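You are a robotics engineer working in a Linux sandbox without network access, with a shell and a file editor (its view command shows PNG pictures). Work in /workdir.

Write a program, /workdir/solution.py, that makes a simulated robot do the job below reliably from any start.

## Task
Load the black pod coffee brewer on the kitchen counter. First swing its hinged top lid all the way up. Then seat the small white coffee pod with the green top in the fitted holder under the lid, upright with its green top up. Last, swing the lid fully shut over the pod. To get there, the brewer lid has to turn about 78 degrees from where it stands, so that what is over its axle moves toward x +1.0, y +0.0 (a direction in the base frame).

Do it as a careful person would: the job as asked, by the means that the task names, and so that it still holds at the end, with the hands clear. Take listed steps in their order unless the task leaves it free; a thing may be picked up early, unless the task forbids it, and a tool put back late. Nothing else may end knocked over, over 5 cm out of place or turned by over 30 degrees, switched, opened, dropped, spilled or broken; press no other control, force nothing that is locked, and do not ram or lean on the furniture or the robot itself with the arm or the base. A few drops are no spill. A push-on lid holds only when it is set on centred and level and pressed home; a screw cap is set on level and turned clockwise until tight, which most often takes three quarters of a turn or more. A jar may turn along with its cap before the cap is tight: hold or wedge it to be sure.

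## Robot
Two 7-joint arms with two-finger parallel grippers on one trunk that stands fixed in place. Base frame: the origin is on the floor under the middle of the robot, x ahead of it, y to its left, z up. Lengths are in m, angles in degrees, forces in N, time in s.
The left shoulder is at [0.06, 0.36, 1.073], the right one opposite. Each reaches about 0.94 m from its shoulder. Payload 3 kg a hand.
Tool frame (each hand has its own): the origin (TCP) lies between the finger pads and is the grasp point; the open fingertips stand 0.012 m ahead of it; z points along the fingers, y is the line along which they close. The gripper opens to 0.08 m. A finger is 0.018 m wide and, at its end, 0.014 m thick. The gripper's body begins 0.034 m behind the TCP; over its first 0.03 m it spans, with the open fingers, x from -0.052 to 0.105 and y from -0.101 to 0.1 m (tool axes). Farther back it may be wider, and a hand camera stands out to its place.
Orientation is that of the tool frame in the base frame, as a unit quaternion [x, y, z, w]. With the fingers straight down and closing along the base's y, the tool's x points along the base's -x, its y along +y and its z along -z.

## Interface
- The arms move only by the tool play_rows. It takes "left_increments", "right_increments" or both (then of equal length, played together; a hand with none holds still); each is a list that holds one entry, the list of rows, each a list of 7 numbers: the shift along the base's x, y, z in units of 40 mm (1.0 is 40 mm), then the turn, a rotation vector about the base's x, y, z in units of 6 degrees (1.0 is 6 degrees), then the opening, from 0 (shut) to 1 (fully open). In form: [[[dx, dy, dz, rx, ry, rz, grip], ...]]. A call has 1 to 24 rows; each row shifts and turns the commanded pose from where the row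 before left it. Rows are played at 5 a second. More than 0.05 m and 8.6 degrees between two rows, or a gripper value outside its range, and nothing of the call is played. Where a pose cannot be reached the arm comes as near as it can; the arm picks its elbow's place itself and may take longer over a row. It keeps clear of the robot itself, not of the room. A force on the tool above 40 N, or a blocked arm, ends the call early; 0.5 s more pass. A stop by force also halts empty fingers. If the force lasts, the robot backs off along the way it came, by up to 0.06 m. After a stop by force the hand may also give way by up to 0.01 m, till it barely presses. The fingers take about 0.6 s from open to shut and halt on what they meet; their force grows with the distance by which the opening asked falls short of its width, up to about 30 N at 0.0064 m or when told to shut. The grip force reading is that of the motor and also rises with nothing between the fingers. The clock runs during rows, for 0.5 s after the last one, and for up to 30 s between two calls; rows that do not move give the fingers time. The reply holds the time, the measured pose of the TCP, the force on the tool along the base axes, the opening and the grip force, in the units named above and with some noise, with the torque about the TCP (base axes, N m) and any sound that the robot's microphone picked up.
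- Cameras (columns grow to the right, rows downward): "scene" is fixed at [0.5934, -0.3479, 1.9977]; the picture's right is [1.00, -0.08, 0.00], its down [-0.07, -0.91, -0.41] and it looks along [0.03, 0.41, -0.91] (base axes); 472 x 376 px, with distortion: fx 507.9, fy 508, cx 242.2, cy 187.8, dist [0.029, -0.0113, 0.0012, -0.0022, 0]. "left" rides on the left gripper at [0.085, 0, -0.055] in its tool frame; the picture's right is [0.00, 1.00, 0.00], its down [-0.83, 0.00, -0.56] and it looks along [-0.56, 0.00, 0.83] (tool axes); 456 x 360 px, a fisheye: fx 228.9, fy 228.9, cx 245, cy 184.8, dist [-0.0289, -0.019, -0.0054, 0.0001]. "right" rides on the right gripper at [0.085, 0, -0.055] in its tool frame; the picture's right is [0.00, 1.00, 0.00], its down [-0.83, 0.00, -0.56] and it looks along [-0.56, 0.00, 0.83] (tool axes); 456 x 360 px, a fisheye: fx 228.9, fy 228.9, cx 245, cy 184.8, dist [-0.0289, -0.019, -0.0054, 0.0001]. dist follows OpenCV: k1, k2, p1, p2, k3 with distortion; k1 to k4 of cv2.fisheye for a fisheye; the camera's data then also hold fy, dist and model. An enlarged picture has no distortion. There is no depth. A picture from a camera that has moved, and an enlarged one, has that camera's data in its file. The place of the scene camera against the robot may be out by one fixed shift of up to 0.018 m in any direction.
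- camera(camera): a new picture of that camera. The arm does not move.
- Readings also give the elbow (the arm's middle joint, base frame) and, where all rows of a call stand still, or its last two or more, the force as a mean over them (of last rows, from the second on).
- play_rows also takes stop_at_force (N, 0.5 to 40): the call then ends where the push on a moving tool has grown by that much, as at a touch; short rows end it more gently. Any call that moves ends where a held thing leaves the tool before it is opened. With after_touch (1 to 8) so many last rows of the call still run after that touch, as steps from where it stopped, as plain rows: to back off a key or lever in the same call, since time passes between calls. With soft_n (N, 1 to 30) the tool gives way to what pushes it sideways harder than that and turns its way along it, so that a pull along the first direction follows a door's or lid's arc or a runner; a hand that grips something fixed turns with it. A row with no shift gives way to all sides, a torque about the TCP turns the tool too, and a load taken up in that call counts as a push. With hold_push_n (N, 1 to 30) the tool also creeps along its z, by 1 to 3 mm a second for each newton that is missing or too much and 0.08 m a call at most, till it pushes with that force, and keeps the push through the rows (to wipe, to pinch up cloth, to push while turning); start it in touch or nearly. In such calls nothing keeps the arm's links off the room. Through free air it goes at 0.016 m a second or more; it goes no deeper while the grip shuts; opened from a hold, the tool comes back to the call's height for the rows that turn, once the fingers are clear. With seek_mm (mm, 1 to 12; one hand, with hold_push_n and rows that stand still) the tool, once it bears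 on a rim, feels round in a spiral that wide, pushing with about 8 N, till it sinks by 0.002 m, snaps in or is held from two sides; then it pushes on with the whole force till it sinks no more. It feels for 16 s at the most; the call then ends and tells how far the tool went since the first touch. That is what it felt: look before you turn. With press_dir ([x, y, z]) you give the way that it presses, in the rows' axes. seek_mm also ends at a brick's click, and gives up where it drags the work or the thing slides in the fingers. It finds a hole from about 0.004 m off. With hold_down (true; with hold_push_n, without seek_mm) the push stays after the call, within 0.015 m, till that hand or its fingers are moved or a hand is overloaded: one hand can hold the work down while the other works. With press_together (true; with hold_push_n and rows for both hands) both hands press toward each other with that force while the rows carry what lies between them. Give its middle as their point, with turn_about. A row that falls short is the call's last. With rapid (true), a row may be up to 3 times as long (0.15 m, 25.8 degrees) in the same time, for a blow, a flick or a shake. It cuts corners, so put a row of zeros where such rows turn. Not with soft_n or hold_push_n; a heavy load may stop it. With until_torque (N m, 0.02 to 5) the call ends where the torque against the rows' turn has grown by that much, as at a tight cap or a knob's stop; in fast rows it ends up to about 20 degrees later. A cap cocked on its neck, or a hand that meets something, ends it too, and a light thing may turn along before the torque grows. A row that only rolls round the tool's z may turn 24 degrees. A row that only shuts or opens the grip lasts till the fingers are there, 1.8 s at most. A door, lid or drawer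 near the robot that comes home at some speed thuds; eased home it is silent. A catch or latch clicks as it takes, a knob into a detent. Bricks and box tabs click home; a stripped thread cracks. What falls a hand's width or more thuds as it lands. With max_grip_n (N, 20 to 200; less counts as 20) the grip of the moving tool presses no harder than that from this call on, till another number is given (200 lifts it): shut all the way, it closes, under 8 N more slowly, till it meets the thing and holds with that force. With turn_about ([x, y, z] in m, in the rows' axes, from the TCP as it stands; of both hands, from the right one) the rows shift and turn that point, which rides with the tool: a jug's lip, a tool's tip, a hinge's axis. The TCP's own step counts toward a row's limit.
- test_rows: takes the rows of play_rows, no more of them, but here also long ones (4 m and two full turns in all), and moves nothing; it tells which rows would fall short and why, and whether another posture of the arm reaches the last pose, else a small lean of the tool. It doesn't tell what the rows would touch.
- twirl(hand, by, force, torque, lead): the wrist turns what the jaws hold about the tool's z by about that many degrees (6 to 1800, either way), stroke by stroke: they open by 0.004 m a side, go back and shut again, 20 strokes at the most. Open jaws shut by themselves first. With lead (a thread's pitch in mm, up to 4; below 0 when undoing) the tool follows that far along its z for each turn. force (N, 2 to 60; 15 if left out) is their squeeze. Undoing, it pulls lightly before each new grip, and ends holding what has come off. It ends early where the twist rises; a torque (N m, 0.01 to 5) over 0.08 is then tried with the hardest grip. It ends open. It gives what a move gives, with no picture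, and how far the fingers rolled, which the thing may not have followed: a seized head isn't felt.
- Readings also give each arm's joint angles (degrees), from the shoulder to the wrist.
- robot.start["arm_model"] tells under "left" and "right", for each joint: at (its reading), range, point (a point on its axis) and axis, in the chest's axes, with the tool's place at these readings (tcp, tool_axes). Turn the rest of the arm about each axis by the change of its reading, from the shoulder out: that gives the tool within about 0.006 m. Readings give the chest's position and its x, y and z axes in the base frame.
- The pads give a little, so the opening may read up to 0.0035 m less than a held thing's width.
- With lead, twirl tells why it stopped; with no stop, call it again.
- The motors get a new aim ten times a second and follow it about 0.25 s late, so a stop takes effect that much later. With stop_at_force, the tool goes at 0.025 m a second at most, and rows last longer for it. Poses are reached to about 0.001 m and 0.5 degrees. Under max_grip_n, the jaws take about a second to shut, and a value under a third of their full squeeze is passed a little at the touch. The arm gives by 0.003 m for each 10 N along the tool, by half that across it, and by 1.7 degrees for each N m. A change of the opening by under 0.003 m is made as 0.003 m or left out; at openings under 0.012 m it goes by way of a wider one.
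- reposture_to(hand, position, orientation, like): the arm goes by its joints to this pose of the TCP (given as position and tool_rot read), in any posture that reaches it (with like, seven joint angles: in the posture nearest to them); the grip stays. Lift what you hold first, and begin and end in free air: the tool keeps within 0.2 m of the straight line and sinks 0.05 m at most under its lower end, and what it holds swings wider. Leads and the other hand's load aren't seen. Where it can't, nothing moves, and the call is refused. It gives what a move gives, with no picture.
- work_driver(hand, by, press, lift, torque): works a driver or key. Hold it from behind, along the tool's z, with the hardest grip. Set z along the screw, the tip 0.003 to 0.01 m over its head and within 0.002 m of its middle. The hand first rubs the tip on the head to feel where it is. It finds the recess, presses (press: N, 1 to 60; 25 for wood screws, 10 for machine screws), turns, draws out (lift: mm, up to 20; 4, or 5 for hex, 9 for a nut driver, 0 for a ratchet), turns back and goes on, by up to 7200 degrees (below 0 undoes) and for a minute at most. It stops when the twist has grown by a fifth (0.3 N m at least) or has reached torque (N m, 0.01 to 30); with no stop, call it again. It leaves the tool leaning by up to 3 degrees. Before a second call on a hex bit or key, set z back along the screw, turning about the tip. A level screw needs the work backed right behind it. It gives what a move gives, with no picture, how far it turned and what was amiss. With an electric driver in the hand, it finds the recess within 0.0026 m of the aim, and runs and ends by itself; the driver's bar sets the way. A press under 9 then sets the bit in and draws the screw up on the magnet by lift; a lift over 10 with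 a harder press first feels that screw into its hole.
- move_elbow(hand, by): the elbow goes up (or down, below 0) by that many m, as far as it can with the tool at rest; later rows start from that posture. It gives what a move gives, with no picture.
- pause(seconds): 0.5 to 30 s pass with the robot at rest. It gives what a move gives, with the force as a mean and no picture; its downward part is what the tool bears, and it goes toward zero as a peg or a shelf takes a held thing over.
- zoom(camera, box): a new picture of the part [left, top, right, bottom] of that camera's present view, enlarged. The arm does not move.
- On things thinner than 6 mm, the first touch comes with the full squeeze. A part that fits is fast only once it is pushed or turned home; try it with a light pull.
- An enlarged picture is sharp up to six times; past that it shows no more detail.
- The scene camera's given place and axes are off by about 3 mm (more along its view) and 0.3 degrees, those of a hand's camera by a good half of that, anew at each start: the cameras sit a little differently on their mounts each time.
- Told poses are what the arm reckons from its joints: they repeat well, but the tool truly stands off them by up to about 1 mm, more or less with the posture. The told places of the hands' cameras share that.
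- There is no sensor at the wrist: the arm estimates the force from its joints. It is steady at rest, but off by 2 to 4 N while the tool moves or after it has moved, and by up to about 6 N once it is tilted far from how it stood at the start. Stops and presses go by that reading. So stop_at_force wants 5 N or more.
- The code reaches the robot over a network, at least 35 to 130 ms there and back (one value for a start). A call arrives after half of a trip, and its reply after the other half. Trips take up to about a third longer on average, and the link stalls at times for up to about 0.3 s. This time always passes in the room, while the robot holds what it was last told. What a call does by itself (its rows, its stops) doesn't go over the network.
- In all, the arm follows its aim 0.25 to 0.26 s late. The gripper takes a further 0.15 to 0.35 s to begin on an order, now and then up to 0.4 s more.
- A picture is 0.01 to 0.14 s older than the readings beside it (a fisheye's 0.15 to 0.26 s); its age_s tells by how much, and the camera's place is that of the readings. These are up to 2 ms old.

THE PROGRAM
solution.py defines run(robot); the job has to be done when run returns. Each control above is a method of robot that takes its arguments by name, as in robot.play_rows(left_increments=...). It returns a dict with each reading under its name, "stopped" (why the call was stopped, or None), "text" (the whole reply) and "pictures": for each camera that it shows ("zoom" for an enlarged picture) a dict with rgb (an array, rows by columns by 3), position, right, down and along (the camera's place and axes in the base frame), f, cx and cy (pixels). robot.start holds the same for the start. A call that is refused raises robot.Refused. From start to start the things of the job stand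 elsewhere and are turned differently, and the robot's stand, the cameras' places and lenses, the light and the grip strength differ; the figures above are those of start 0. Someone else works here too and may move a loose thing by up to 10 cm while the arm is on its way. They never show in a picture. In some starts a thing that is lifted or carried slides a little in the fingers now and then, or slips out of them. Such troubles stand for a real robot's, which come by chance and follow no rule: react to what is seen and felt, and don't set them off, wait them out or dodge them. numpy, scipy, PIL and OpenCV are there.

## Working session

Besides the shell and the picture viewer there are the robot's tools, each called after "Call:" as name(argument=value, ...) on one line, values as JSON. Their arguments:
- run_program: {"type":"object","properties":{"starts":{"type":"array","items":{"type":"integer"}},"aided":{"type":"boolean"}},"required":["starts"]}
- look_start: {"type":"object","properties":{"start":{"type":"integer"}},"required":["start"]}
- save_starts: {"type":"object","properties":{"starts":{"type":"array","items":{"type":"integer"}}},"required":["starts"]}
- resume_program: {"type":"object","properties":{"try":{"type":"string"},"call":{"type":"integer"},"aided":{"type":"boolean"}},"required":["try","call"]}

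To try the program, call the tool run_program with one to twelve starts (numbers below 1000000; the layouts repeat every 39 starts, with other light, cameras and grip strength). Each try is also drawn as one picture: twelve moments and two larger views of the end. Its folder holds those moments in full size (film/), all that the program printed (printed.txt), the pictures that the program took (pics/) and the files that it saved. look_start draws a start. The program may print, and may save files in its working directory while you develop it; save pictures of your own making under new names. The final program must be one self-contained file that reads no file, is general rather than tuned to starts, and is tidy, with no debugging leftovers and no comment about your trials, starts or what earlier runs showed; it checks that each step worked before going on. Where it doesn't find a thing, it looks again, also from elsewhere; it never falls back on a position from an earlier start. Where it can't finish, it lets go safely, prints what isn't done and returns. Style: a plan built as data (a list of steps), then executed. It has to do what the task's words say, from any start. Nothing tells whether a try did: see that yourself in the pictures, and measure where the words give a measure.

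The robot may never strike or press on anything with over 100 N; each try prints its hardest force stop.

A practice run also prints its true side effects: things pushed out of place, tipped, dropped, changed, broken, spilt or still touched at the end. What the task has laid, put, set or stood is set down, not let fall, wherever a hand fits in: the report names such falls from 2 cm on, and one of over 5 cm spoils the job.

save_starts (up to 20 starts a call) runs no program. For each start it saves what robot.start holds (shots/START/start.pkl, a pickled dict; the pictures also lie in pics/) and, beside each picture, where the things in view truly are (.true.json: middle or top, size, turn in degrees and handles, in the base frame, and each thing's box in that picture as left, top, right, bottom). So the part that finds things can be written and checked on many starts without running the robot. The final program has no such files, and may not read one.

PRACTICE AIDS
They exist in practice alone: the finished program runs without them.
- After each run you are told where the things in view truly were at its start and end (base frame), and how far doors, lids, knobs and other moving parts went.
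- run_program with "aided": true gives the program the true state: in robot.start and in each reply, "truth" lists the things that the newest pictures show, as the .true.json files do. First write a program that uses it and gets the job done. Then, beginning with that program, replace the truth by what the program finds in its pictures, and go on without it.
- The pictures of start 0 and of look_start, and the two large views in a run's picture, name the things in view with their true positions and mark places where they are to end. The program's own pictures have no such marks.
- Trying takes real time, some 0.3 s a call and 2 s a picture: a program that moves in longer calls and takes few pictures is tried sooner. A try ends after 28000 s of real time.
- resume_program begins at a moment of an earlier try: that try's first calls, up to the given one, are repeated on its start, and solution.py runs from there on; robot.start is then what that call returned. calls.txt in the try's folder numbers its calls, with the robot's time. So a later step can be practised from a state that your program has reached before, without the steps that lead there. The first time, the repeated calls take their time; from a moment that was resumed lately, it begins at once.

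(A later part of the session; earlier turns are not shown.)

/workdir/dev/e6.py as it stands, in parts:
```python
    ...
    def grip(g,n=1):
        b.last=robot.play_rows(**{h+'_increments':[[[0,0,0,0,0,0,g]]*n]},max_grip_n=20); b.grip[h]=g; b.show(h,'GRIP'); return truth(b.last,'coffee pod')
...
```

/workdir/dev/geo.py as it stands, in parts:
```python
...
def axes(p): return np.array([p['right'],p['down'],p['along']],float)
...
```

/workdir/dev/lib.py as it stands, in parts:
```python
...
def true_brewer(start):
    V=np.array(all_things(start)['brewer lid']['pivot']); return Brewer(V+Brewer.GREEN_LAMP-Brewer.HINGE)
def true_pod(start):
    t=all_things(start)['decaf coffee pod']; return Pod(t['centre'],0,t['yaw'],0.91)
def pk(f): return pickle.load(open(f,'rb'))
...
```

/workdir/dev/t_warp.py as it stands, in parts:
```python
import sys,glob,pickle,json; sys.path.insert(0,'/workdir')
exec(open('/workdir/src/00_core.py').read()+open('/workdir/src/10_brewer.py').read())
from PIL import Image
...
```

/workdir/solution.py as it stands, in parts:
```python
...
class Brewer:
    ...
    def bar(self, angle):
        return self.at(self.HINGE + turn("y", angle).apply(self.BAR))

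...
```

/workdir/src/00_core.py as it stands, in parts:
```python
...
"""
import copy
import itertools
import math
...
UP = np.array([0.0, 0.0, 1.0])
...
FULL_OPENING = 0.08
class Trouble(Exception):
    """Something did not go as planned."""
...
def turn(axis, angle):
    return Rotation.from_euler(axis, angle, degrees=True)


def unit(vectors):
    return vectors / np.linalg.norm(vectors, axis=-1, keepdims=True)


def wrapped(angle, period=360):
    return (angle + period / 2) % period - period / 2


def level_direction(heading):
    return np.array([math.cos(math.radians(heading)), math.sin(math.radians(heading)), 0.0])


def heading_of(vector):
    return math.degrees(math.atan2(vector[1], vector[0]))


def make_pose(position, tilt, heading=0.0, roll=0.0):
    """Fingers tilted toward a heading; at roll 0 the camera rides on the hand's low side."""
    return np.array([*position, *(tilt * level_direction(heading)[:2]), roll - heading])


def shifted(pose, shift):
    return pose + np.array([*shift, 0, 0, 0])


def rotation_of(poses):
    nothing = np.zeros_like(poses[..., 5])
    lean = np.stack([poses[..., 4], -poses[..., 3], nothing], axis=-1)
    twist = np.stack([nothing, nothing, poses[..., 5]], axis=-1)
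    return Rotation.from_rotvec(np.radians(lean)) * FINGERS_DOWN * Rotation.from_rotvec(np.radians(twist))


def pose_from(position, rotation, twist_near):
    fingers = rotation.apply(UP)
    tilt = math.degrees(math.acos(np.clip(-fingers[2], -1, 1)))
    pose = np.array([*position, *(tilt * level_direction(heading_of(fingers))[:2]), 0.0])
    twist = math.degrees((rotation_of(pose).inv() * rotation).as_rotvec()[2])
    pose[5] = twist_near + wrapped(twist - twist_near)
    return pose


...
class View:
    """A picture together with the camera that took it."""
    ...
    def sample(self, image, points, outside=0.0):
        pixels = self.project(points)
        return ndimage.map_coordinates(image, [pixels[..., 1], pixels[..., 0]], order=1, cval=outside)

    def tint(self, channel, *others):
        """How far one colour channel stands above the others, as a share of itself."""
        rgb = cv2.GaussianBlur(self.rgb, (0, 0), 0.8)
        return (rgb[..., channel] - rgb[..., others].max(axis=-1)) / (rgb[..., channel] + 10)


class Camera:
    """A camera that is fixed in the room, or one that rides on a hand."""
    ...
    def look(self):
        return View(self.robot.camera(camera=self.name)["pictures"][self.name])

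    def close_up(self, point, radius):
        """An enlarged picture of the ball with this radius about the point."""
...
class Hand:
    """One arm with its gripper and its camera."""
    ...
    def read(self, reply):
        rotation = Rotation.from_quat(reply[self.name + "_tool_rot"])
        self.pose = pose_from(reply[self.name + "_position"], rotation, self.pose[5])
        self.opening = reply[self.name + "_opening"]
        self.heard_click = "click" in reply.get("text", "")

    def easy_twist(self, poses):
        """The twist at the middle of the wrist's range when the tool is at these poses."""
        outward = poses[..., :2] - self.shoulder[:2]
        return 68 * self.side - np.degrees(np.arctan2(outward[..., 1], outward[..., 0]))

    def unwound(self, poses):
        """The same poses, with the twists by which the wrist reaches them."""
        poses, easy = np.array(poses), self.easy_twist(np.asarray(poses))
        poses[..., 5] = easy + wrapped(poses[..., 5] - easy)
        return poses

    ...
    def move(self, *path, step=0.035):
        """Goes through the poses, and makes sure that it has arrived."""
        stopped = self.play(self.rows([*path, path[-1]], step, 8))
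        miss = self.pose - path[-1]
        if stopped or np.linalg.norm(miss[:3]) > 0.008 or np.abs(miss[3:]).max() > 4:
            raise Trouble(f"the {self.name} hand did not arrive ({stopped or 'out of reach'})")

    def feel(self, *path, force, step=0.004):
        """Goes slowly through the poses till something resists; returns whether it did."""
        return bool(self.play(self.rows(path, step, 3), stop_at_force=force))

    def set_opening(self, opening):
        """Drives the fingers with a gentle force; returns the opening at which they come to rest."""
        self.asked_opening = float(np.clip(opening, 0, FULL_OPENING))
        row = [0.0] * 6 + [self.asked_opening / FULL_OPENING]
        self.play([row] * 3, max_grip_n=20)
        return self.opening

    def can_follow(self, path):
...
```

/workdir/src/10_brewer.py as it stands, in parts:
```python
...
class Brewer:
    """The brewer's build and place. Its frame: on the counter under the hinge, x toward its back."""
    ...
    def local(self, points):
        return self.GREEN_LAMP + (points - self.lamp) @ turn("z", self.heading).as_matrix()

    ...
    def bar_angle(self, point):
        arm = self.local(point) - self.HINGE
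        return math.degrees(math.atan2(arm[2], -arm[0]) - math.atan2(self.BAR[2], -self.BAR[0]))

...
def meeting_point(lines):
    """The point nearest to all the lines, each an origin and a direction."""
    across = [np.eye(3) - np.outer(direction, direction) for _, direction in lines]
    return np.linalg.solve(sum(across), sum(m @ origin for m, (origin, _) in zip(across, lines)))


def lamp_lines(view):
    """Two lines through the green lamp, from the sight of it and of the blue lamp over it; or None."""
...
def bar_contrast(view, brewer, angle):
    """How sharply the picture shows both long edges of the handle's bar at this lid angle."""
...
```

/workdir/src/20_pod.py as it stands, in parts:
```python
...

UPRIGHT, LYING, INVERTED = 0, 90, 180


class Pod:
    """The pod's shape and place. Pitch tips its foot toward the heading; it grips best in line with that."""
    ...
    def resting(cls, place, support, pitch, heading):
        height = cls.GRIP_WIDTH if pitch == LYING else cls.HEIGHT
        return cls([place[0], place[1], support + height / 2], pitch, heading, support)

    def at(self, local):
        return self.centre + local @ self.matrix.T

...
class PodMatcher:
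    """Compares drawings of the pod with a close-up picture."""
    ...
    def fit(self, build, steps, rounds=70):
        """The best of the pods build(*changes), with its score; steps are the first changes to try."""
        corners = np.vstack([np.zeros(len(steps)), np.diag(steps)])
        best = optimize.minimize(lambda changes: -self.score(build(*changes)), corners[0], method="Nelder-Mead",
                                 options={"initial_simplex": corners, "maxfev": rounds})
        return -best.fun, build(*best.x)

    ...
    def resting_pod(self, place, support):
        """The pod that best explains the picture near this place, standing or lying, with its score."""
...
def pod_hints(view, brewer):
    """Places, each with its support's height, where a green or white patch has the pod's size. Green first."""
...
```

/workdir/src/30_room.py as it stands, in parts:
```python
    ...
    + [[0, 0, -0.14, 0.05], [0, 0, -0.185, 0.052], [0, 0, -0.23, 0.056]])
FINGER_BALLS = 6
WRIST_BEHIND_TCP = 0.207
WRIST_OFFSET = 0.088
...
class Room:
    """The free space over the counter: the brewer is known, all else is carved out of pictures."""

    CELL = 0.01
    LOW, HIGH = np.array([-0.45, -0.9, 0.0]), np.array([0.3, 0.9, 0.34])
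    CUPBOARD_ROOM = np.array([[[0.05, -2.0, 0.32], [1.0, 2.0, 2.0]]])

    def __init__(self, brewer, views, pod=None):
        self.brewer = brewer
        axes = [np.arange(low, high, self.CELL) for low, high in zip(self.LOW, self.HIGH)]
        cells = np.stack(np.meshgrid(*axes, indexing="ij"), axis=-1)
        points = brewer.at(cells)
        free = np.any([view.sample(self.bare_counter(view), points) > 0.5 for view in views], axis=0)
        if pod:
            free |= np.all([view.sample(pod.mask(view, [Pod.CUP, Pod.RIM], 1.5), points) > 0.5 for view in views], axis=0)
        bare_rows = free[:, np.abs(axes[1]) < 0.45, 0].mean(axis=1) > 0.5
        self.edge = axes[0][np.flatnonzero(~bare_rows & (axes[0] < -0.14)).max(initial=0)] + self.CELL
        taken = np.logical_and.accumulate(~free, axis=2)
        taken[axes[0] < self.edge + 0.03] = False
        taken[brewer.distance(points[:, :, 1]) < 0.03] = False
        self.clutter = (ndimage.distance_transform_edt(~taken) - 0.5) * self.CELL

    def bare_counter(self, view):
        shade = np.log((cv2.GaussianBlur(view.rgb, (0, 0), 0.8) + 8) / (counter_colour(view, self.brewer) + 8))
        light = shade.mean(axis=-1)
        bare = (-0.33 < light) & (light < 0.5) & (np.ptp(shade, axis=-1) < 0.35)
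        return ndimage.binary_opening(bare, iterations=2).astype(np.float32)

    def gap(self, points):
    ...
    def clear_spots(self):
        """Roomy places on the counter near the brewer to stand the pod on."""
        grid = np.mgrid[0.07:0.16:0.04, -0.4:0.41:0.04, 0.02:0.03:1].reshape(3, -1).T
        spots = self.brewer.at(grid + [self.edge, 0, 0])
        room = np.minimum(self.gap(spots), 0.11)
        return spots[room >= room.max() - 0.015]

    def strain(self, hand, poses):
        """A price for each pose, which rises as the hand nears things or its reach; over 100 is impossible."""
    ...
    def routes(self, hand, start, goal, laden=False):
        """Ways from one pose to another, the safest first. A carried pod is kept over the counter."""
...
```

View /tmp/o.png

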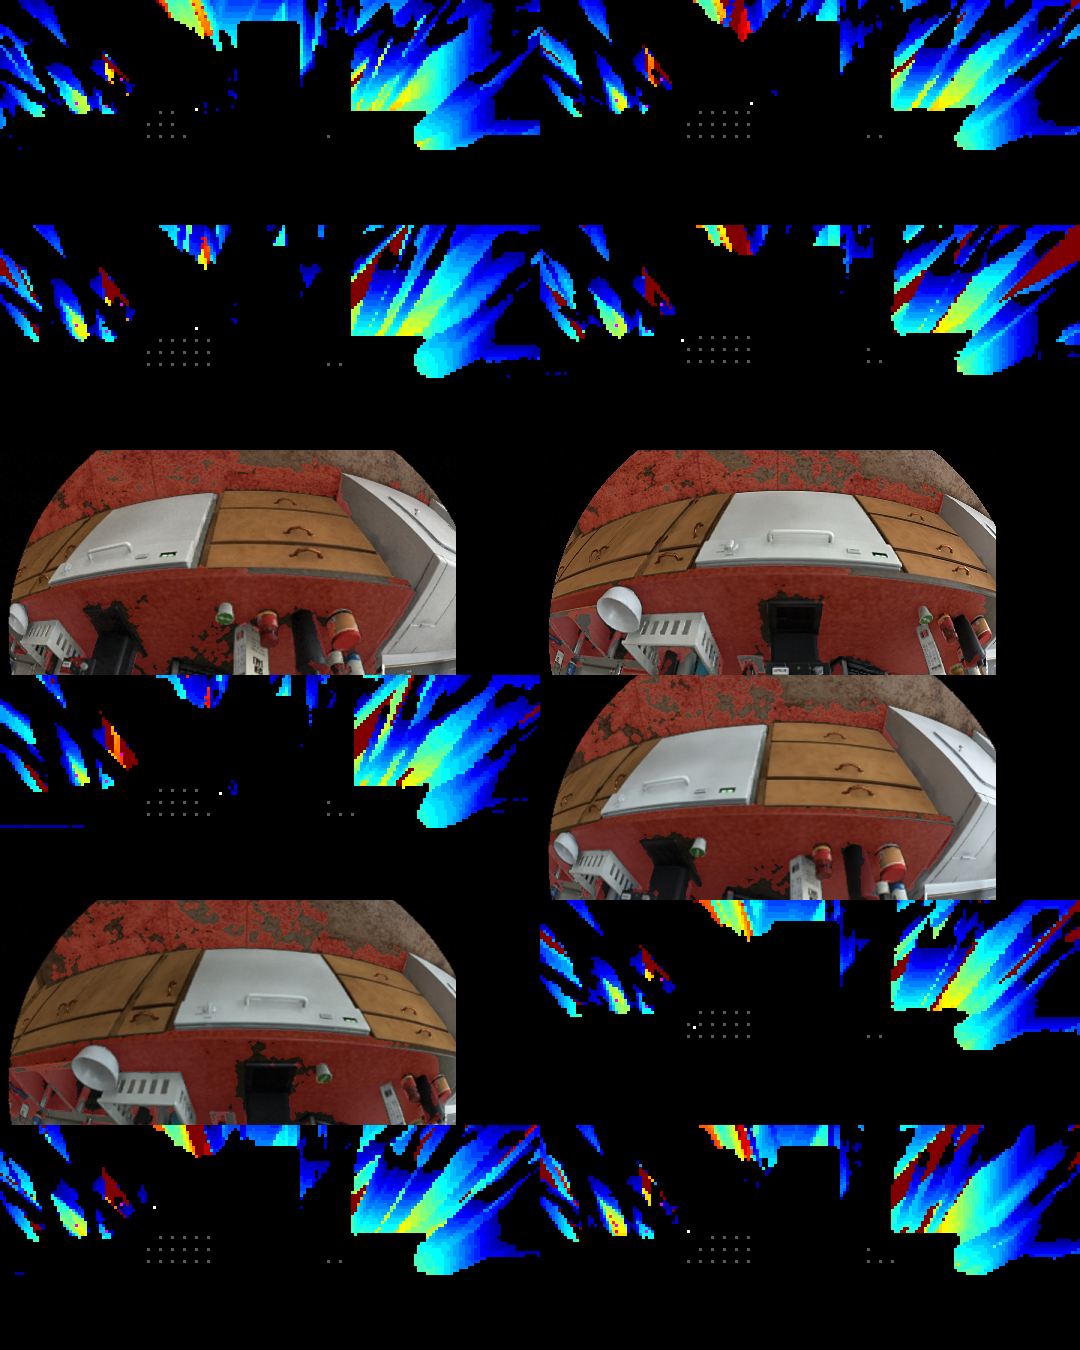

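```bash
cd /workdir; python3 - <<'EOF'
s=open('src/30_room.py').read()
s=s.replace('''.max(initial=0)] + self.CELL
''','''.max(initial=0)] + self.TOP_THICKNESS
''').replace('''    CUPBOARD_ROOM =''','''    TOP_THICKNESS = 0.03
    CUPBOARD_ROOM =''').replace('''        taken[axes[0] < self.edge + 0.03] = False
''','''        taken[axes[0] < self.edge + 0.02] = False
        taken[~taken[:, :, 3]] = False
''')
s=s.replace('''        light = shade.mean(axis=-1)
        bare = (-0.33 < light) & (light < 0.5) & (np.ptp(shade, axis=-1) < 0.35)
        return ndimage.binary_opening(bare, iterations=2).astype(np.float32)
''','''        light, hue = shade.mean(axis=-1), np.ptp(shade, axis=-1)
        bare = (light < 0.5) & (((light > -0.33) & (hue < 0.35)) | ((light > -0.7) & (hue < 0.14)))
        patches, _ = ndimage.label(ndimage.binary_opening(bare, iterations=2))
        return ((patches > 0) & (np.bincount(patches.ravel())[patches] > 300)).astype(np.float32)
''')
s=s.replace("np.mgrid[0.07:0.16:0.04, -0.4:0.41:0.04, 0.02:0.03:1]","np.mgrid[0.07:0.13:2j, -0.42:0.42:15j, 0.02:0.02:1j]").replace("FINGER_BALLS = 6\n","")
open('src/30_room.py','w').write(s)
EOF
cat > src/40_planner.py <<'EOF'
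# ---------------------------------------------------------------- choosing how to move the pod

# How a hand holds the pod: the TCP lies so far back from and above the pod's middle. The pod's
# pitch, and its heading less the hand's, say how the pod then rests.
Hold = namedtuple("Hold", "tilt roll back above pitch swing")
Transfer = namedtuple("Transfer", "price hand pick place hold seats")

LIFT = 0.06 * UP
FINGERS_ON_DECK = 0.015
EXTRA_MOVE_PRICE = 2.5


def holding_pose(hold, centre, heading):
    position = centre - hold.back * level_direction(heading) + hold.above * UP
    return make_pose(position, hold.tilt, heading, hold.roll)


def ways_to_take(pod):
    """Each pose for taking the pod, with the hold by which to put it down again and a price for a skew grip.

    A pod that is not upright may be tipped over its far side: the hand then rolls half a turn.
    """
    lying = pod.pitch == LYING
    for quarter, skew, tilt, roll in itertools.product(
            range(0, 360, 90), [0] if lying else [0, -12, 12, -24, 24], (5, 20, 30, 35, 40, 50), (0, 180)):
        heading, price = pod.heading + quarter + skew, (skew / 24) ** 2
        hold = Hold(tilt, roll, 0.003, 0.008 if lying else 0.025, pod.pitch, -quarter if lying else 0)
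        yield holding_pose(hold, pod.centre, heading), hold, price
        if tilt >= 40 and (pod.pitch == INVERTED or lying and quarter == 0):
            back, above = (0.025, 0.010) if lying else (0.010, 0.025)
            tipped = Hold(90 - tilt, 180 - roll, above, back, pod.pitch - 90, 0 if lying else 180)
            yield holding_pose(hold._replace(back=back, above=above), pod.centre, heading), tipped, price


def fit_for_holder(hold):
    return hold.pitch == UPRIGHT and hold.roll == 0 and hold.tilt >= 30


def over_holder(brewer, place):
    """Where the hand waits before it goes down into the holder: clear of the lid, the pod clear of the deck."""
    return shifted(place, 0.05 * UP - 0.02 * level_direction(brewer.heading))


class Planner:
    """Prices the ways to bring the pod to the holder, or to a place and attitude from which it can get there."""

    def __init__(self, room, hands):
        self.room, self.brewer, self.hands = room, room.brewer, hands
        self.spots = room.clear_spots()
        self.seatings, self.standings, self.price_onward = map(
            functools.cache, (self.seatings, self.standings, self.price_onward))

    def priced(self, hand, poses, lift=LIFT):
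        """The poses as the hand would take them up, with the price of coming straight down to each."""
        poses = hand.unwound(poses)
        return poses, np.max([self.room.strain(hand, shifted(poses, share * lift)) for share in (0, 0.5, 1)], axis=0)

    def seatings(self, hand, hold):
        """The best (price, pose, True) for seating the pod with this hold."""
        if not fit_for_holder(hold):
            return []
        height = Brewer.DECK_HEIGHT + FINGERS_ON_DECK - hold.above
        centre = self.brewer.at([*Brewer.HOLDER[:2], height])
        poses = [holding_pose(hold, centre, self.brewer.heading + swing) for swing in range(-20, 21, 5)]
        poses, prices = self.priced(hand, poses, 0.035 * UP)
        return [(prices.min(), poses[prices.argmin()], True)]

    def standings(self, hand, hold):
        """The best few (price, pose, False) for putting the pod on the counter, with the price of going on."""
        places = list(itertools.product(range(len(self.spots)), range(-105, 106, 15)))
        poses = [holding_pose(hold, self.pod_on_spot(spot, hold.pitch, 0).centre, heading) for spot, heading in places]
        poses, prices = self.priced(hand, poses)
        for index in np.flatnonzero(prices < 100):
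            spot, heading = places[index]
            period = 360 if hold.pitch == LYING else 90
            prices[index] += EXTRA_MOVE_PRICE + self.price_onward(spot, hold.pitch, (heading + hold.swing) % period)
        return [(prices[index], poses[index], False) for index in np.argsort(prices)[:2]]

    def pod_on_spot(self, spot, pitch, heading):
        return Pod.resting(self.spots[spot], self.brewer.counter_height, pitch, heading)

    def price_onward(self, spot, pitch, heading):
        pod = self.pod_on_spot(spot, pitch, heading)
        guess = EXTRA_MOVE_PRICE * (3 + pitch / 90 + (pitch == LYING) * abs(wrapped(heading)) / 180)
        return min([guess] + [transfer.price for transfer in self.transfers(pod, seat_only=True)])

    def transfers(self, pod, seat_only=False):
        """All possible next moves of the pod, the cheapest first."""
        ways = [way for way in ways_to_take(pod) if fit_for_holder(way[1]) or not seat_only]
        found = []
        for hand in self.hands if ways else []:
            picks, prices = self.priced(hand, [pose for pose, _, _ in ways])
            for pick, pick_price, (_, hold, skew_price) in zip(picks, prices, ways):
                if pick_price < 100:
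                    places = self.seatings(hand, hold) + ([] if seat_only else self.standings(hand, hold))
                    found += [Transfer(pick_price + skew_price + price, hand, pick, place, hold, seats)
                              for price, place, seats in places if price < 100]
        return sorted(found, key=lambda transfer: transfer.price)


EOF
cat > src/50_job.py <<'EOF'
# ---------------------------------------------------------------- the job

class Job:
    """What is known about the kitchen, and the actions and checks of which the plan is made."""

    def __init__(self, robot):
        self.hands = [Hand(robot, "left"), Hand(robot, "right")]
        self.scene = Camera(robot, "scene")
        self.brewer = self.room = self.lid_hand = self.carried = None
        self.lamp_sights = []
        self.height_felt = False
        self.false_pods = []

    # ------------------------------------------------------------ getting about

    def way(self, hand, start, goal, laden=False, before=(), after=()):
        """A free path from start to goal that the arm can follow, with the poses before and after it; or None."""
        for path in self.room.routes(hand, start, goal, laden)[:4]:
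            if hand.can_follow([*before, *path, *after]):
                return path
        return None

    def go(self, hand, goal, laden=False):
        """Takes the hand to a pose, with the other hand out of the way."""
        for other in self.hands:
            if other is not hand:
                self.park(other)
        path = self.way(hand, hand.pose, goal, laden)
        if not path:
            raise Trouble(f"no free way for the {hand.name} hand")
        hand.move(*path)

    def park(self, hand):
        if hand.is_at(hand.lookout):
            return
        path = self.room and self.way(hand, hand.pose, hand.lookout)
        hand.move(*(path or [np.array([*hand.lookout[:2], *hand.pose[2:]]), hand.lookout]))

    def clear_hands(self):
        for hand in self.hands:
            self.park(hand)

    def hands_are_clear(self):
        return all(hand.is_at(hand.lookout) for hand in self.hands)

    def let_go(self):
        """Stands a held pod on the counter, frees the fingers and takes the hands away."""
        if self.carried:
            with contextlib.suppress(Trouble):
                hand, hold = self.carried.hand, self.carried.hold
                self.check_grip(hand)
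                place = Planner(self.room, [hand]).standings(hand, hold)[0][1]
                self.go(hand, shifted(place, LIFT), laden=True)
                self.put_down(hand, place)
            self.carried = None
        for hand in self.hands:
            with contextlib.suppress(Trouble):
                if not hand.is_at(hand.lookout):
                    hand.set_opening(max(hand.opening + 0.012, 0.024))
                    hand.feel(backed(hand.pose, 0.05), force=15, step=0.01)
                    self.park(hand)

    # ------------------------------------------------------------ finding the brewer

    def find_brewer(self):
        self.clear_hands()
        self.lamp_sights = self.search_lamps()
        self.brewer = Brewer(meeting_point(self.lamp_sights))
        self.lid_hand = hand = min(self.hands, key=lambda hand: np.linalg.norm(hand.shoulder - self.brewer.lamp))
        self.room = Room(self.brewer, [hand.camera.look() for hand in self.hands])
        self.go(hand, make_pose(self.brewer.at([-0.2, 0, 0.365]), 30))
        view = self.sight_lamps(hand)
        lamp = self.brewer.lamp
        self.brewer.heading = max(np.arange(-30, 30, 0.25), key=lambda heading: max(
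            bar_contrast(view, Brewer(lamp, heading), angle) for angle in np.arange(-2, 2.1, 0.5)))

    def search_lamps(self):
        for shift in ([0, 0, 0], [0.06, 0, -0.06], [0, 0.1, -0.12], [0, -0.1, -0.12]):
            for hand in reversed(self.hands):
                hand.move(shifted(hand.lookout, shift))
                for heading in (0, 35, -35):
                    ahead = hand.pose[:3] + 0.35 * level_direction(heading) - 0.2 * UP
                    lines = lamp_lines(hand.camera.close_up(ahead, 0.22))
                    if lines:
                        hand.move(hand.lookout)
                        return lines
                hand.move(hand.lookout)
        raise Trouble("the brewer is not in sight")

    def sight_lamps(self, hand):
        """Adds another sight of the lamps to those that fix the brewer's place; returns the picture."""
        view = hand.camera.close_up(self.brewer.at([-0.125, 0, 0.24]), 0.08)
        lines = lamp_lines(view)
        if not lines:
            raise Trouble("the brewer's lamps are not where they were")
        self.lamp_sights += lines
        self.brewer.lamp = meeting_point(self.lamp_sights)
        return view

    def follow_brewer(self, hand):
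        """Moves the known place of the brewer, along the counter, to where this hand's camera sees it."""
        lines = lamp_lines(hand.camera.close_up(self.brewer.lamp, 0.06)) or lamp_lines(hand.camera.look())
        if not lines:
            raise Trouble("the brewer's lamps are not in sight")
        height = self.brewer.lamp[2]
        self.brewer.lamp = np.mean([eye + ray * (height - eye[2]) / ray[2] for eye, ray in lines], axis=0)

    def brewer_is_found(self):
        return len(self.lamp_sights) > 2

    # ------------------------------------------------------------ the lid

    def handle_pose(self, angle, back=0.005):
        """Fingers above and below the handle's bar, nearly level when the lid is shut."""
        tilt = 80 - 22 * angle / Brewer.LID_UP
        return backed(make_pose(self.brewer.bar(angle), tilt, self.brewer.heading, 90 * self.lid_hand.side), back)

    def handle_arc(self, start, end, spacing):
        return [self.handle_pose(angle) for angle in np.linspace(start, end, 2 + int(abs(end - start) / spacing))]

    def angle_in_hand(self):
        return self.brewer.bar_angle(backed(self.lid_hand.pose, -0.005)[:3])

    def face_handle(self):
        """Goes before the handle and sees at what angle the lid stands."""
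        hand, brewer = self.lid_hand, self.brewer
        hand.asked_opening = 0.024
        for _ in range(3):
            expected = brewer.lid
            if not hand.is_at(self.handle_pose(expected, 0.06)):
                self.go(hand, self.handle_pose(expected, 0.06))
            if not self.height_felt and expected < 5:
                self.sight_lamps(hand)
            view = hand.camera.look()
            seen = max(np.arange(-3, 85, 0.25), key=lambda angle: bar_contrast(view, brewer, angle))
            brewer.lid = float(np.clip(seen, 0, Brewer.LID_UP))
            if abs(brewer.lid - expected) < 5:
                break
        return brewer.lid

    def take_handle(self):
        """Closes the fingers loosely round the bar, so that it can turn and slide between them."""
        hand, angle = self.lid_hand, self.face_handle()
        if not self.height_felt and angle < 3:
            angle = self.brewer.lid = 0.0
        hand.move(self.handle_pose(angle, 0.06))
        if hand.feel(self.handle_pose(angle), force=10, step=0.015):
            raise Trouble("the fingers met something on their way to the handle")
        if not self.height_felt and angle == 0:
            self.feel_height()
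        width = hand.set_opening(0)
        if not 0.007 < width < 0.014:
            raise Trouble("the handle is not between the fingers")
        hand.set_opening(width + 0.004)
        return angle

    def feel_height(self):
        """Rests the upper finger on the bar: that tells the brewer's height better than the cameras do."""
        hand, centred = self.lid_hand, self.handle_pose(0)
        if not hand.feel(shifted(centred, -0.016 * UP), force=6, step=0.002):
            raise Trouble("the handle is not under the finger")
        error = hand.pose[2] - centred[2] + hand.opening / 2 - Brewer.BAR_RADIUS + 0.0007
        self.brewer.lamp = self.brewer.lamp + np.clip(error, -0.006, 0.006) * UP
        self.height_felt = True
        hand.move(self.handle_pose(0))

    def swing_lid(self, start, end):
        """Leads the handle along its arc to just short of the end."""
        try:
            if abs(end - start) > 10:
                self.lid_hand.move(*self.handle_arc(start, end - math.copysign(9, end - start), 4), step=0.012)
        finally:
            self.brewer.lid = float(np.clip(self.angle_in_hand(), 0, Brewer.LID_UP))

    def open_lid(self):
        hand = self.lid_hand
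        self.swing_lid(self.take_handle(), Brewer.LID_UP)
        for force in (6, 10, 18):
            hand.feel(*self.handle_arc(self.angle_in_hand(), Brewer.LID_UP + 6, 1), force=force)
            if self.angle_in_hand() > Brewer.LID_UP - 2:
                break
        eased = self.angle_in_hand() - 0.7
        self.brewer.lid = min(eased, Brewer.LID_UP)
        hand.move(self.handle_pose(eased))
        hand.move(self.handle_pose(eased, 0.06), step=0.012)

    def close_lid(self):
        hand = self.lid_hand
        self.swing_lid(self.take_handle(), 0)
        for force in (15, 28):
            hand.feel(*self.handle_arc(self.angle_in_hand(), -5, 1), force=force)
            if hand.heard_click and self.angle_in_hand() < 0.5:
                break
        self.brewer.lid = max(self.angle_in_hand(), 0.0)
        hand.move(self.handle_pose(self.brewer.lid))
        hand.set_opening(0.024)
        hand.move(self.handle_pose(self.brewer.lid, 0.06), step=0.02)

    def lid_is_up(self):
        return self.face_handle() > Brewer.LID_UP - 4

    def lid_is_shut(self):
        return self.face_handle() < 2

    # ------------------------------------------------------------ finding the pod

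    def sights(self, views):
        """Cameras with their pictures of the counter: those at hand first, then from other places."""
        yield from zip([hand.camera for hand in self.hands], views)
        yield self.scene, self.scene.look()
        for hand, aside in itertools.product(self.hands, (0.22, 0.45)):
            with contextlib.suppress(Trouble):
                self.go(hand, make_pose(self.brewer.at([-0.2, aside * hand.side, 0.3]), 15))
                yield hand.camera, hand.camera.look()

    def examine(self, camera, place, support):
        """The pod that a close-up of this place shows best, with its score."""
        return PodMatcher(camera.close_up(place, 0.075)).resting_pod(place, support)

    def find_pod(self):
        """Finds the pod and maps the counter round it."""
        self.clear_hands()
        views = [hand.camera.look() for hand in self.hands]
        best_score, best = POD_LIKENESS, None
        for count, (camera, view) in enumerate(self.sights(views)):
            for place, support in pod_hints(view, self.brewer)[:6]:
                score, pod = self.examine(camera, place, support)
                score -= 0.15 * sum(np.linalg.norm(pod.centre - false) < 0.03 for false in self.false_pods)
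                if score > best_score:
                    best_score, best = score, pod
                if best_score > SURE_POD_LIKENESS:
                    break
            if best_score > SURE_POD_LIKENESS or best and count >= 2:
                self.room = Room(self.brewer, views, best)
                return best
        raise Trouble("the pod is not in sight")

    # ------------------------------------------------------------ moving the pod

    def plan_transfer(self, pod):
        """The cheapest next move of the pod that the arm can really make, with the way to its beginning."""
        for transfer in Planner(self.room, self.hands).transfers(pod)[:30]:
            hand, above = transfer.hand, shifted(transfer.pick, LIFT)
            approach = self.way(hand, hand.pose, above, after=[transfer.pick])
            if approach and self.way(hand, above, self.waiting_pose(transfer), True,
                                     [*approach, transfer.pick, above], [transfer.place]):
                return transfer
        raise Trouble("no hand can take the pod where it is")

    def waiting_pose(self, transfer):
        return over_holder(self.brewer, transfer.place) if transfer.seats else shifted(transfer.place, LIFT)

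    def pick_up(self, pod):
        """Takes the pod, following it if it is not where it was seen; returns the transfer that has begun."""
        for _ in range(3):
            transfer = self.plan_transfer(pod)
            hand = transfer.hand
            hand.asked_opening = FULL_OPENING
            self.go(hand, shifted(transfer.pick, LIFT))
            score, seen = self.examine(hand.camera, pod.centre, pod.support)
            if score < POD_LIKENESS:
                self.false_pods.append(pod.centre)
                raise Trouble("the pod is no longer where it was seen")
            shift, planned, pod = seen.centre - pod.centre, pod, seen
            if pod.rests_like(planned) and np.linalg.norm(shift) < 0.015:
                break
        else:
            raise Trouble("the pod does not stay in place")
        pick = shifted(transfer.pick, shift)
        hand.move(shifted(pick, LIFT))
        if hand.feel(pick, force=8, step=0.01) and hand.pose[2] > pick[2] + 0.003:
            raise Trouble("the hand met something on its way down to the pod")
        hand.set_opening(0)
        self.carried = transfer
        self.check_grip(hand)
        hand.move(shifted(pick, LIFT), step=0.015)
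        return transfer

    def check_grip(self, hand):
        if not 0.024 < hand.set_opening(0) < 0.048:
            raise Trouble("the pod is not in the hand")

    def release(self, hand):
        hand.move(shifted(hand.pose, 0.001 * UP))
        width = hand.opening
        hand.set_opening(width + 0.003)
        hand.set_opening(width + 0.022)
        self.carried = None

    def put_down(self, hand, place):
        """Lowers the pod till it touches the counter, and lets go of it."""
        hand.move(shifted(place, 0.02 * UP), step=0.015)
        hand.feel(shifted(place, -0.008 * UP), force=6, step=0.002)
        self.release(hand)
        hand.move(shifted(place, LIFT), step=0.015)

    def held_pod(self, hand, hold):
        """The pod as it really hangs in the fingers."""
        heading = heading_of(hand.pose[3:5])
        centre = hand.pose[:3] + hold.back * level_direction(heading) - hold.above * UP
        matcher = PodMatcher(hand.camera.close_up(centre, 0.06))
        pod = Pod(centre, UPRIGHT, heading)
        for _ in range(2):
            score, pod = matcher.fit(lambda dx, dy, dz, pitch: Pod(pod.centre + [dx, dy, dz], pod.pitch + pitch, heading),
                                     [0.005, 0.003, 0.005, 8], 150)
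        if score < POD_LIKENESS or abs(pod.pitch) > 20:
            raise Trouble("the pod does not hang upright in the fingers")
        return pod

    def put_in_holder(self, hand, hold):
        """Lowers the pod into the holder till the fingers touch the deck, and lets go of it."""
        self.follow_brewer(hand)
        pod = self.held_pod(hand, hold)
        offset = rotation_of(hand.pose).inv().apply(pod.centre - hand.pose[:3])
        seat = self.brewer.at(Brewer.HOLDER + Pod.HEIGHT / 2 * UP)
        pose = hand.pose.copy()
        pose[3:5] = unit(pose[3:5]) * np.clip(hold.tilt - pod.pitch, min(hold.tilt, 33), max(hold.tilt, 43))
        pose[:3] = seat - rotation_of(pose).apply(offset)
        depth = Brewer.DECK_HEIGHT - Brewer.HOLDER[2]
        hand.move(shifted(pose, (depth + 0.012) * UP), step=0.01)
        hand.feel(pose, force=6, step=0.003)
        if hand.pose[2] - pose[2] > depth - 0.018:
            hand.move(shifted(pose, (depth + 0.02) * UP))
            raise Trouble("the pod did not go into the holder")
        self.check_grip(hand)
        self.release(hand)
        hand.move(over_holder(self.brewer, hand.pose), step=0.015)

    def seat_pod(self):
        """Brings the pod to the holder, first standing it up or handing it on by way of the counter if need be."""
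        for _ in range(5):
            transfer = self.pick_up(self.find_pod())
            hand = transfer.hand
            self.go(hand, self.waiting_pose(transfer), laden=True)
            self.check_grip(hand)
            if transfer.seats:
                return self.put_in_holder(hand, transfer.hold)
            self.put_down(hand, transfer.place)
        raise Trouble("the pod cannot be brought to the holder")

    def pod_is_seated(self):
        """Whether the whole green top shows in the holder, level and at the depth of a seated pod."""
        hand, brewer = self.lid_hand, self.brewer
        self.go(hand, make_pose(brewer.at([-0.11, 0, 0.37]), 32, brewer.heading))
        self.follow_brewer(hand)
        top = brewer.at(Brewer.HOLDER + Pod.HEIGHT * UP)
        view = hand.camera.close_up(top, 0.07)
        spots = np.mgrid[-0.05:0.05:101j, -0.05:0.05:101j, 0:0:1j].transpose(1, 2, 3, 0)[:, :, 0]
        green = ndimage.binary_fill_holes(ndimage.binary_opening(view.sample(view.tint(1, 0, 2), top + spots) > 0.1))
        share = green.sum() * 0.001 ** 2 / (math.pi * Pod.TOP_RADIUS ** 2)
        return 0.7 < share < 1.2 and np.abs(spots[green].mean(axis=0)).max() < 0.013


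# ---------------------------------------------------------------- the plan

Step = namedtuple("Step", "name act check tries")

PLAN = [
    Step("find the brewer", Job.find_brewer, Job.brewer_is_found, 3),
    Step("swing the lid all the way up", Job.open_lid, Job.lid_is_up, 3),
    Step("seat the pod upright in the holder", Job.seat_pod, Job.pod_is_seated, 8),
    Step("swing the lid fully shut", Job.close_lid, Job.lid_is_shut, 3),
    Step("take the hands clear", Job.clear_hands, Job.hands_are_clear, 2),
]


def carry_out(job, step, refused):
    for _ in range(step.tries):
        for action in (step.act, step.check):
            try:
                outcome = action(job)
            except (Trouble, refused) as trouble:
                print(f"{step.name}: {trouble}")
                job.let_go()
                outcome = False
        if outcome:
            return True
    return False


def run(robot):
    job = Job(robot)
    for index, step in enumerate(PLAN):
        if not carry_out(job, step, robot.Refused):
            job.let_go()
            print("Not done:", "; ".join(rest.name for rest in PLAN[index:-1] or [step]))
            return
    print("Done: the pod is seated and the lid is shut.")
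EOF
python3 - <<'EOF'
s=open('/workdir/src/00_core.py').read()
s=s.replace('import copy\n','import contextlib\nimport copy\nimport functools\n')
s=s.replace('''def pose_from(''','''def backed(pose, distance):
    return shifted(pose, -distance * rotation_of(pose).apply(UP))


def pose_from(''')
s=s.replace('''    def easy_twist(''','''    def is_at(self, pose):
        miss = self.pose - pose
        return np.linalg.norm(miss[:3]) < 0.008 and np.abs(miss[3:]).max() < 4

    def easy_twist(''')
s=s.replace('''        miss = self.pose - path[-1]
        if stopped or np.linalg.norm(miss[:3]) > 0.008 or np.abs(miss[3:]).max() > 4:''','''        if stopped or not self.is_at(path[-1]):''')
open('/workdir/src/00_core.py','w').write(s)
s=open('/workdir/src/20_pod.py').read()
s=s.replace('''UPRIGHT, LYING, INVERTED = 0, 90, 180
''','''UPRIGHT, LYING, INVERTED = 0, 90, 180
POD_LIKENESS, SURE_POD_LIKENESS = 0.55, 0.75
''')
s=s.replace('''    def at(self, local):
        return self.centre''','''    def rests_like(self, other):
        swing = wrapped(self.heading - other.heading, 360 if self.pitch == LYING else 90)
        return self.pitch == other.pitch and (abs(swing) < 10 or self.pitch == INVERTED)

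    def at(self, local):
        return self.centre''')
open('/workdir/src/20_pod.py','w').write(s)
EOF
cat > dev/t_plan.py <<'EOF'
exec(open('/workdir/dev/lib.py').read())
class FR: start=pk('/workdir/shots/0/start.pkl')
hands=[Hand(FR,'left'),Hand(FR,'right')]
def room_for(s,src=19):
    d=f'/workdir/runs/012_start{src}'; V=[View(pk(glob.glob(d+f'/*{c}_camera_lookout.pkl')[0])) for c in('left','right')]
    R=Room(true_brewer(src),V,true_pod(src)); R.brewer=true_brewer(s); R.brewer.lid=80; return R
def show(t):
    return f"{t.price:.1f} {t.hand.name[0]} {'SEAT' if t.seats else 'spot'} pick t{np.hypot(*t.pick[3:5]):.0f} h{heading_of(t.pick[3:5]):.0f} tw{t.pick[5]:.0f} place t{t.hold.tilt} h{heading_of(t.place[3:5]):.0f} tw{t.place[5]:.0f} pitch{t.hold.pitch}"
if __name__=='__main__':
  for s in range(39):
    R=room_for(s,18); P=true_pod(s); t=time.time(); T=Planner(R,hands).transfers(P); t1=time.time()-t
    l=R.brewer.local(P.centre)
    if not T: print(s,'NONE',l); continue
    b=T[0]; t=time.time(); r1=R.routes(b.hand,b.hand.lookout,shifted(b.pick,LIFT)); r2=R.routes(b.hand,shifted(b.pick,LIFT),over_holder(R.brewer,b.place) if b.seats else shifted(b.place,LIFT),True)
    print(s,np.round(R.brewer.at([0,0,0])[:2],3),np.round(l[:2],2),show(b),len(T),len(r1),len(r2),f'{t1:.1f}s {time.time()-t:.1f}s')
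EOF
python3 dev/t_plan.py
```

```text
0 [ 0.795 -0.12 ] [-0.07  0.24] 1.6 l SEAT pick t35 h-38 tw38 place t35 h-20 tw20 pitch0 429 75 49 3.0s 0.3s
1 [ 0.795 -0.07 ] [-0.18  0.26] 1.5 l SEAT pick t35 h-179 tw179 place t35 h-20 tw20 pitch0 718 75 42 3.1s 0.5s
2 [ 0.895 -0.12 ] [-0.1   0.16] 1.7 r SEAT pick t40 h-22 tw22 place t40 h-10 tw10 pitch0 163 61 25 2.8s 0.4s
3 [ 0.895 -0.12 ] [-0.1   0.16] 2.8 r SEAT pick t40 h-30 tw30 place t40 h-10 tw10 pitch0 134 61 28 3.0s 0.4s
4 [ 0.795 -0.12 ] [-0.11  0.18] 1.6 l SEAT pick t35 h-69 tw69 place t35 h-20 tw20 pitch0 534 78 48 3.1s 0.4s
5 [ 0.845 -0.17 ] [-0.14  0.22] 1.5 r SEAT pick t35 h-16 tw16 place t35 h-20 tw20 pitch0 532 72 42 3.0s 0.4s
6 [ 0.845 -0.07 ] [-0.08  0.33] 1.7 l SEAT pick t40 h6 tw-6 place t40 h-20 tw20 pitch0 319 81 50 2.4s 0.5s
7 [ 0.845 -0.07 ] [0.03 0.26] 1.7 l SEAT pick t40 h-21 tw21 place t40 h-20 tw20 pitch0 116 61 36 2.4s 0.5s
8 [ 0.845 -0.12 ] [-0.17  0.15] 1.5 r SEAT pick t35 h-11 tw11 place t35 h-20 tw20 pitch0 530 79 47 3.0s 0.3s
9 [ 0.895 -0.12 ] [-0.06  0.4 ] 4.1 l spot pick t50 h70 tw110 place t50 h-15 tw195 pitch0 120 63 74 2.0s 0.4s
10 [ 0.795 -0.07 ] [-0.07  0.12] 1.8 l SEAT pick t35 h-69 tw69 place t35 h-20 tw20 pitch0 113 70 30 2.3s 0.3s
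11 [ 0.845 -0.12 ] [-0.12  0.28] 1.5 r SEAT pick t35 h69 tw-69 place t35 h-20 tw20 pitch0 486 61 21 2.7s 0.4s
12 [ 0.795 -0.12 ] [-0.05  0.22] 1.5 r SEAT pick t35 h-3 tw3 place t35 h-20 tw20 pitch0 390 60 28 2.8s 0.3s
13 [ 0.845 -0.12 ] [-0.06  0.15] 2.3 r SEAT pick t40 h-43 tw43 place t40 h-20 tw20 pitch0 116 61 19 2.7s 0.4s
14 [ 0.795 -0.12 ] [-0.06  0.38] 1.6 l SEAT pick t35 h40 tw-40 place t35 h-20 tw20 pitch0 180 76 48 2.6s 0.4s
15 [ 0.845 -0.17 ] [-0.05  0.19] 2.1 r SEAT pick t40 h-2 tw2 place t40 h-20 tw20 pitch0 255 45 20 2.9s 0.4s
16 [ 0.845 -0.12 ] [-0.16  0.22] 1.5 r SEAT pick t30 h56 tw-56 place t30 h-10 tw10 pitch0 609 62 34 2.9s 0.4s
17 [ 0.845 -0.12 ] [-0.03  0.16] 4.0 l spot pick t35 h-61 tw61 place t35 h-105 tw105 pitch0 90 63 75 2.3s 0.3s
18 [ 0.895 -0.12 ] [-0.05  0.24] 4.0 l spot pick t30 h2 tw-2 place t30 h-15 tw15 pitch0 138 65 77 2.5s 0.3s
19 [ 0.845 -0.17 ] [-0.09  0.42] 4.0 l spot pick t50 h71 tw109 place t50 h0 tw180 pitch0 140 66 78 2.4s 0.4s
20 [ 0.845 -0.12 ] [-0.13  0.38] 2.2 r SEAT pick t40 h20 tw-20 place t40 h-20 tw20 pitch0 385 67 23 2.8s 0.5s
21 [ 0.845 -0.07 ] [-0.16  0.15] 1.7 l SEAT pick t40 h-67 tw67 place t40 h-20 tw20 pitch0 455 81 52 2.9s 0.4s
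22 [ 0.845 -0.17 ] [0.02 0.38] 5.5 l spot pick t50 h60 tw120 place t50 h0 tw180 pitch0 10 61 70 2.1s 0.4s
23 [ 0.845 -0.12 ] [-0.17  0.28] 1.5 r SEAT pick t35 h25 tw-25 place t35 h-20 tw20 pitch0 580 78 37 3.0s 0.4s
24 [ 0.845 -0.12 ] [-0.18  0.34] 1.5 r SEAT pick t35 h80 tw-80 place t35 h-20 tw20 pitch0 583 68 27 2.8s 0.3s
25 [ 0.845 -0.17 ] [-0.08  0.45] 4.3 l spot pick t35 h43 tw-43 place t35 h-105 tw105 pitch0 82 75 65 2.3s 0.4s
26 NONE [0.031 0.4   0.022]
27 [ 0.895 -0.07 ] [-0.1   0.21] 2.1 r SEAT pick t40 h46 tw-46 place t40 h10 tw-10 pitch0 265 37 8 2.7s 0.4s
28 [ 0.845 -0.17 ] [0.03 0.3 ] 4.2 l spot pick t30 h-26 tw206 place t30 h0 tw180 pitch0 96 61 73 2.2s 0.4s
29 [ 0.795 -0.12 ] [0.   0.27] 1.6 l SEAT pick t35 h-32 tw32 place t35 h-20 tw20 pitch0 242 62 42 2.7s 0.4s
30 [ 0.845 -0.12 ] [-0.12  0.4 ] 4.0 l spot pick t5 h27 tw-27 place t5 h-105 tw105 pitch0 302 76 78 2.3s 0.3s
31 [ 0.895 -0.17 ] [-0.06  0.44] 5.4 l spot pick t35 h77 tw103 place t35 h0 tw180 pitch0 52 61 59 2.1s 0.4s
32 [ 0.795 -0.12 ] [-0.16  0.29] 1.5 r SEAT pick t35 h39 tw-39 place t35 h-20 tw20 pitch0 732 71 39 2.9s 0.4s
33 [ 0.845 -0.17 ] [-0.16  0.35] 1.5 r SEAT pick t35 h82 tw-82 place t35 h-20 tw20 pitch0 571 68 28 2.7s 0.5s
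34 [ 0.795 -0.12 ] [-0.14  0.42] 1.6 l SEAT pick t35 h39 tw-39 place t35 h-20 tw20 pitch0 380 81 54 2.7s 0.4s
35 [ 0.845 -0.17 ] [0.03 0.4 ] 6.1 l spot pick t50 h64 tw116 place t50 h0 tw180 pitch0 16 0 42 2.0s 0.4s
36 [ 0.845 -0.12 ] [-0.01  0.3 ] 4.0 l spot pick t20 h-19 tw199 place t20 h-15 tw195 pitch0 150 61 77 2.0s 0.3s
37 [ 0.845 -0.12 ] [-0.11  0.22] 1.5 r SEAT pick t35 h17 tw-17 place t35 h-20 tw20 pitch0 389 63 28 2.5s 0.3s
38 [ 0.845 -0.07 ] [-0.07  0.46] 4.1 l SEAT pick t40 h36 tw-36 place t40 h-20 tw20 pitch0 8 75 50 1.9s 0.4s
```

```bash
cd /workdir; cat > dev/t_bar.py <<'EOF'
exec(open('/workdir/dev/lib.py').read())
for s in (16,23,33):
  B=true_brewer(s)
  for n in('a0','a40','a80','end'):
    v=View(pk(f'/workdir/runs/010_start{s}/{n}.pkl')); A=np.arange(-3,85,0.25); c=np.array([bar_contrast(v,B,a) for a in A]); k=c.argmax(); o=np.where(abs(A-A[k])>4,c,0)
    print(s,n,A[k],round(c[k],2),'2nd',A[o.argmax()],round(o.max(),2),end=' | ')
  print()
for d in sorted(glob.glob('/workdir/runs/012_start*')):
    s=int(d.split('start')[1]); B=true_brewer(s)
    for n in('a0','a80'):
        v=View(pk(glob.glob(d+f'/*_{n}.pkl')[0])); A=np.arange(-3,85,0.25); c=np.array([bar_contrast(v,B,a) for a in A]); k=c.argmax(); o=np.where(abs(A-A[k])>4,c,0)
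        print(s,n,A[k],round(c[k],2),'2nd',A[o.argmax()],round(o.max(),2),end=' | ')
    v=View(pk(glob.glob(d+f'/*_near.pkl')[0])); lamp=meeting_point(lamp_lines(v)); t=time.time()
    print('heading',max(np.arange(-30, 30, 0.25), key=lambda heading: max(bar_contrast(v, Brewer(lamp, heading), angle) for angle in np.arange(-2, 2.1, 0.5))),round(time.time()-t,1))
EOF
python3 dev/t_bar.py; grep -h heard runs/012_start0/log.txt | head -2 | cut -c1-250
```

```text
16 a0 -0.25 1.38 2nd 28.75 1.27 | 16 a40 34.5 1.09 2nd 38.75 0.75 | 16 a80 75.5 1.17 2nd 70.25 1.06 | 16 end 0.0 1.33 2nd 29.25 1.31 | 
23 a0 0.75 1.85 2nd 30.0 1.3 | 23 a40 40.25 1.46 2nd 36.0 1.1 | 23 a80 81.75 1.28 2nd 76.0 1.26 | 23 end 1.25 1.76 2nd 31.0 1.28 | 
33 a0 -0.25 1.48 2nd 29.5 1.22 | 33 a40 35.0 1.69 2nd 39.25 1.4 | 33 a80 70.5 1.43 2nd 79.5 1.37 | 33 end 30.0 1.21 2nd 0.5 0.52 | 
0 a0 3.25 1.87 2nd -1.25 1.73 | 0 a80 74.75 1.38 2nd 69.5 1.05 | heading -1.75 0.4
15 a0 0.0 1.71 2nd 4.25 0.93 | 15 a80 80.5 1.27 2nd 75.75 1.13 | heading -1.25 0.4
18 a0 -0.25 1.83 2nd 7.5 1.05 | 18 a80 75.25 1.31 2nd 70.0 1.02 | heading -1.25 0.4
19 a0 -0.5 1.9 2nd 4.0 1.65 | 19 a80 80.0 1.63 2nd 71.0 0.93 | heading 0.0 0.4
2 a0 1.25 1.91 2nd 9.25 0.68 | 2 a80 81.5 1.64 2nd 76.5 1.32 | heading -1.75 0.4
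20 a0 0.25 1.84 2nd 8.0 1.16 | 20 a80 75.25 1.42 2nd 70.0 1.06 | heading -1.25 0.4
22 a0 0.5 1.81 2nd 8.5 0.71 | 22 a80 75.0 1.16 2nd 80.5 0.99 | heading -3.0 0.4
9 a0 0.5 1.7 2nd 4.75 0.92 | 9 a80 75.5 1.43 2nd 70.25 1.11 | heading -1.25 0.4
```

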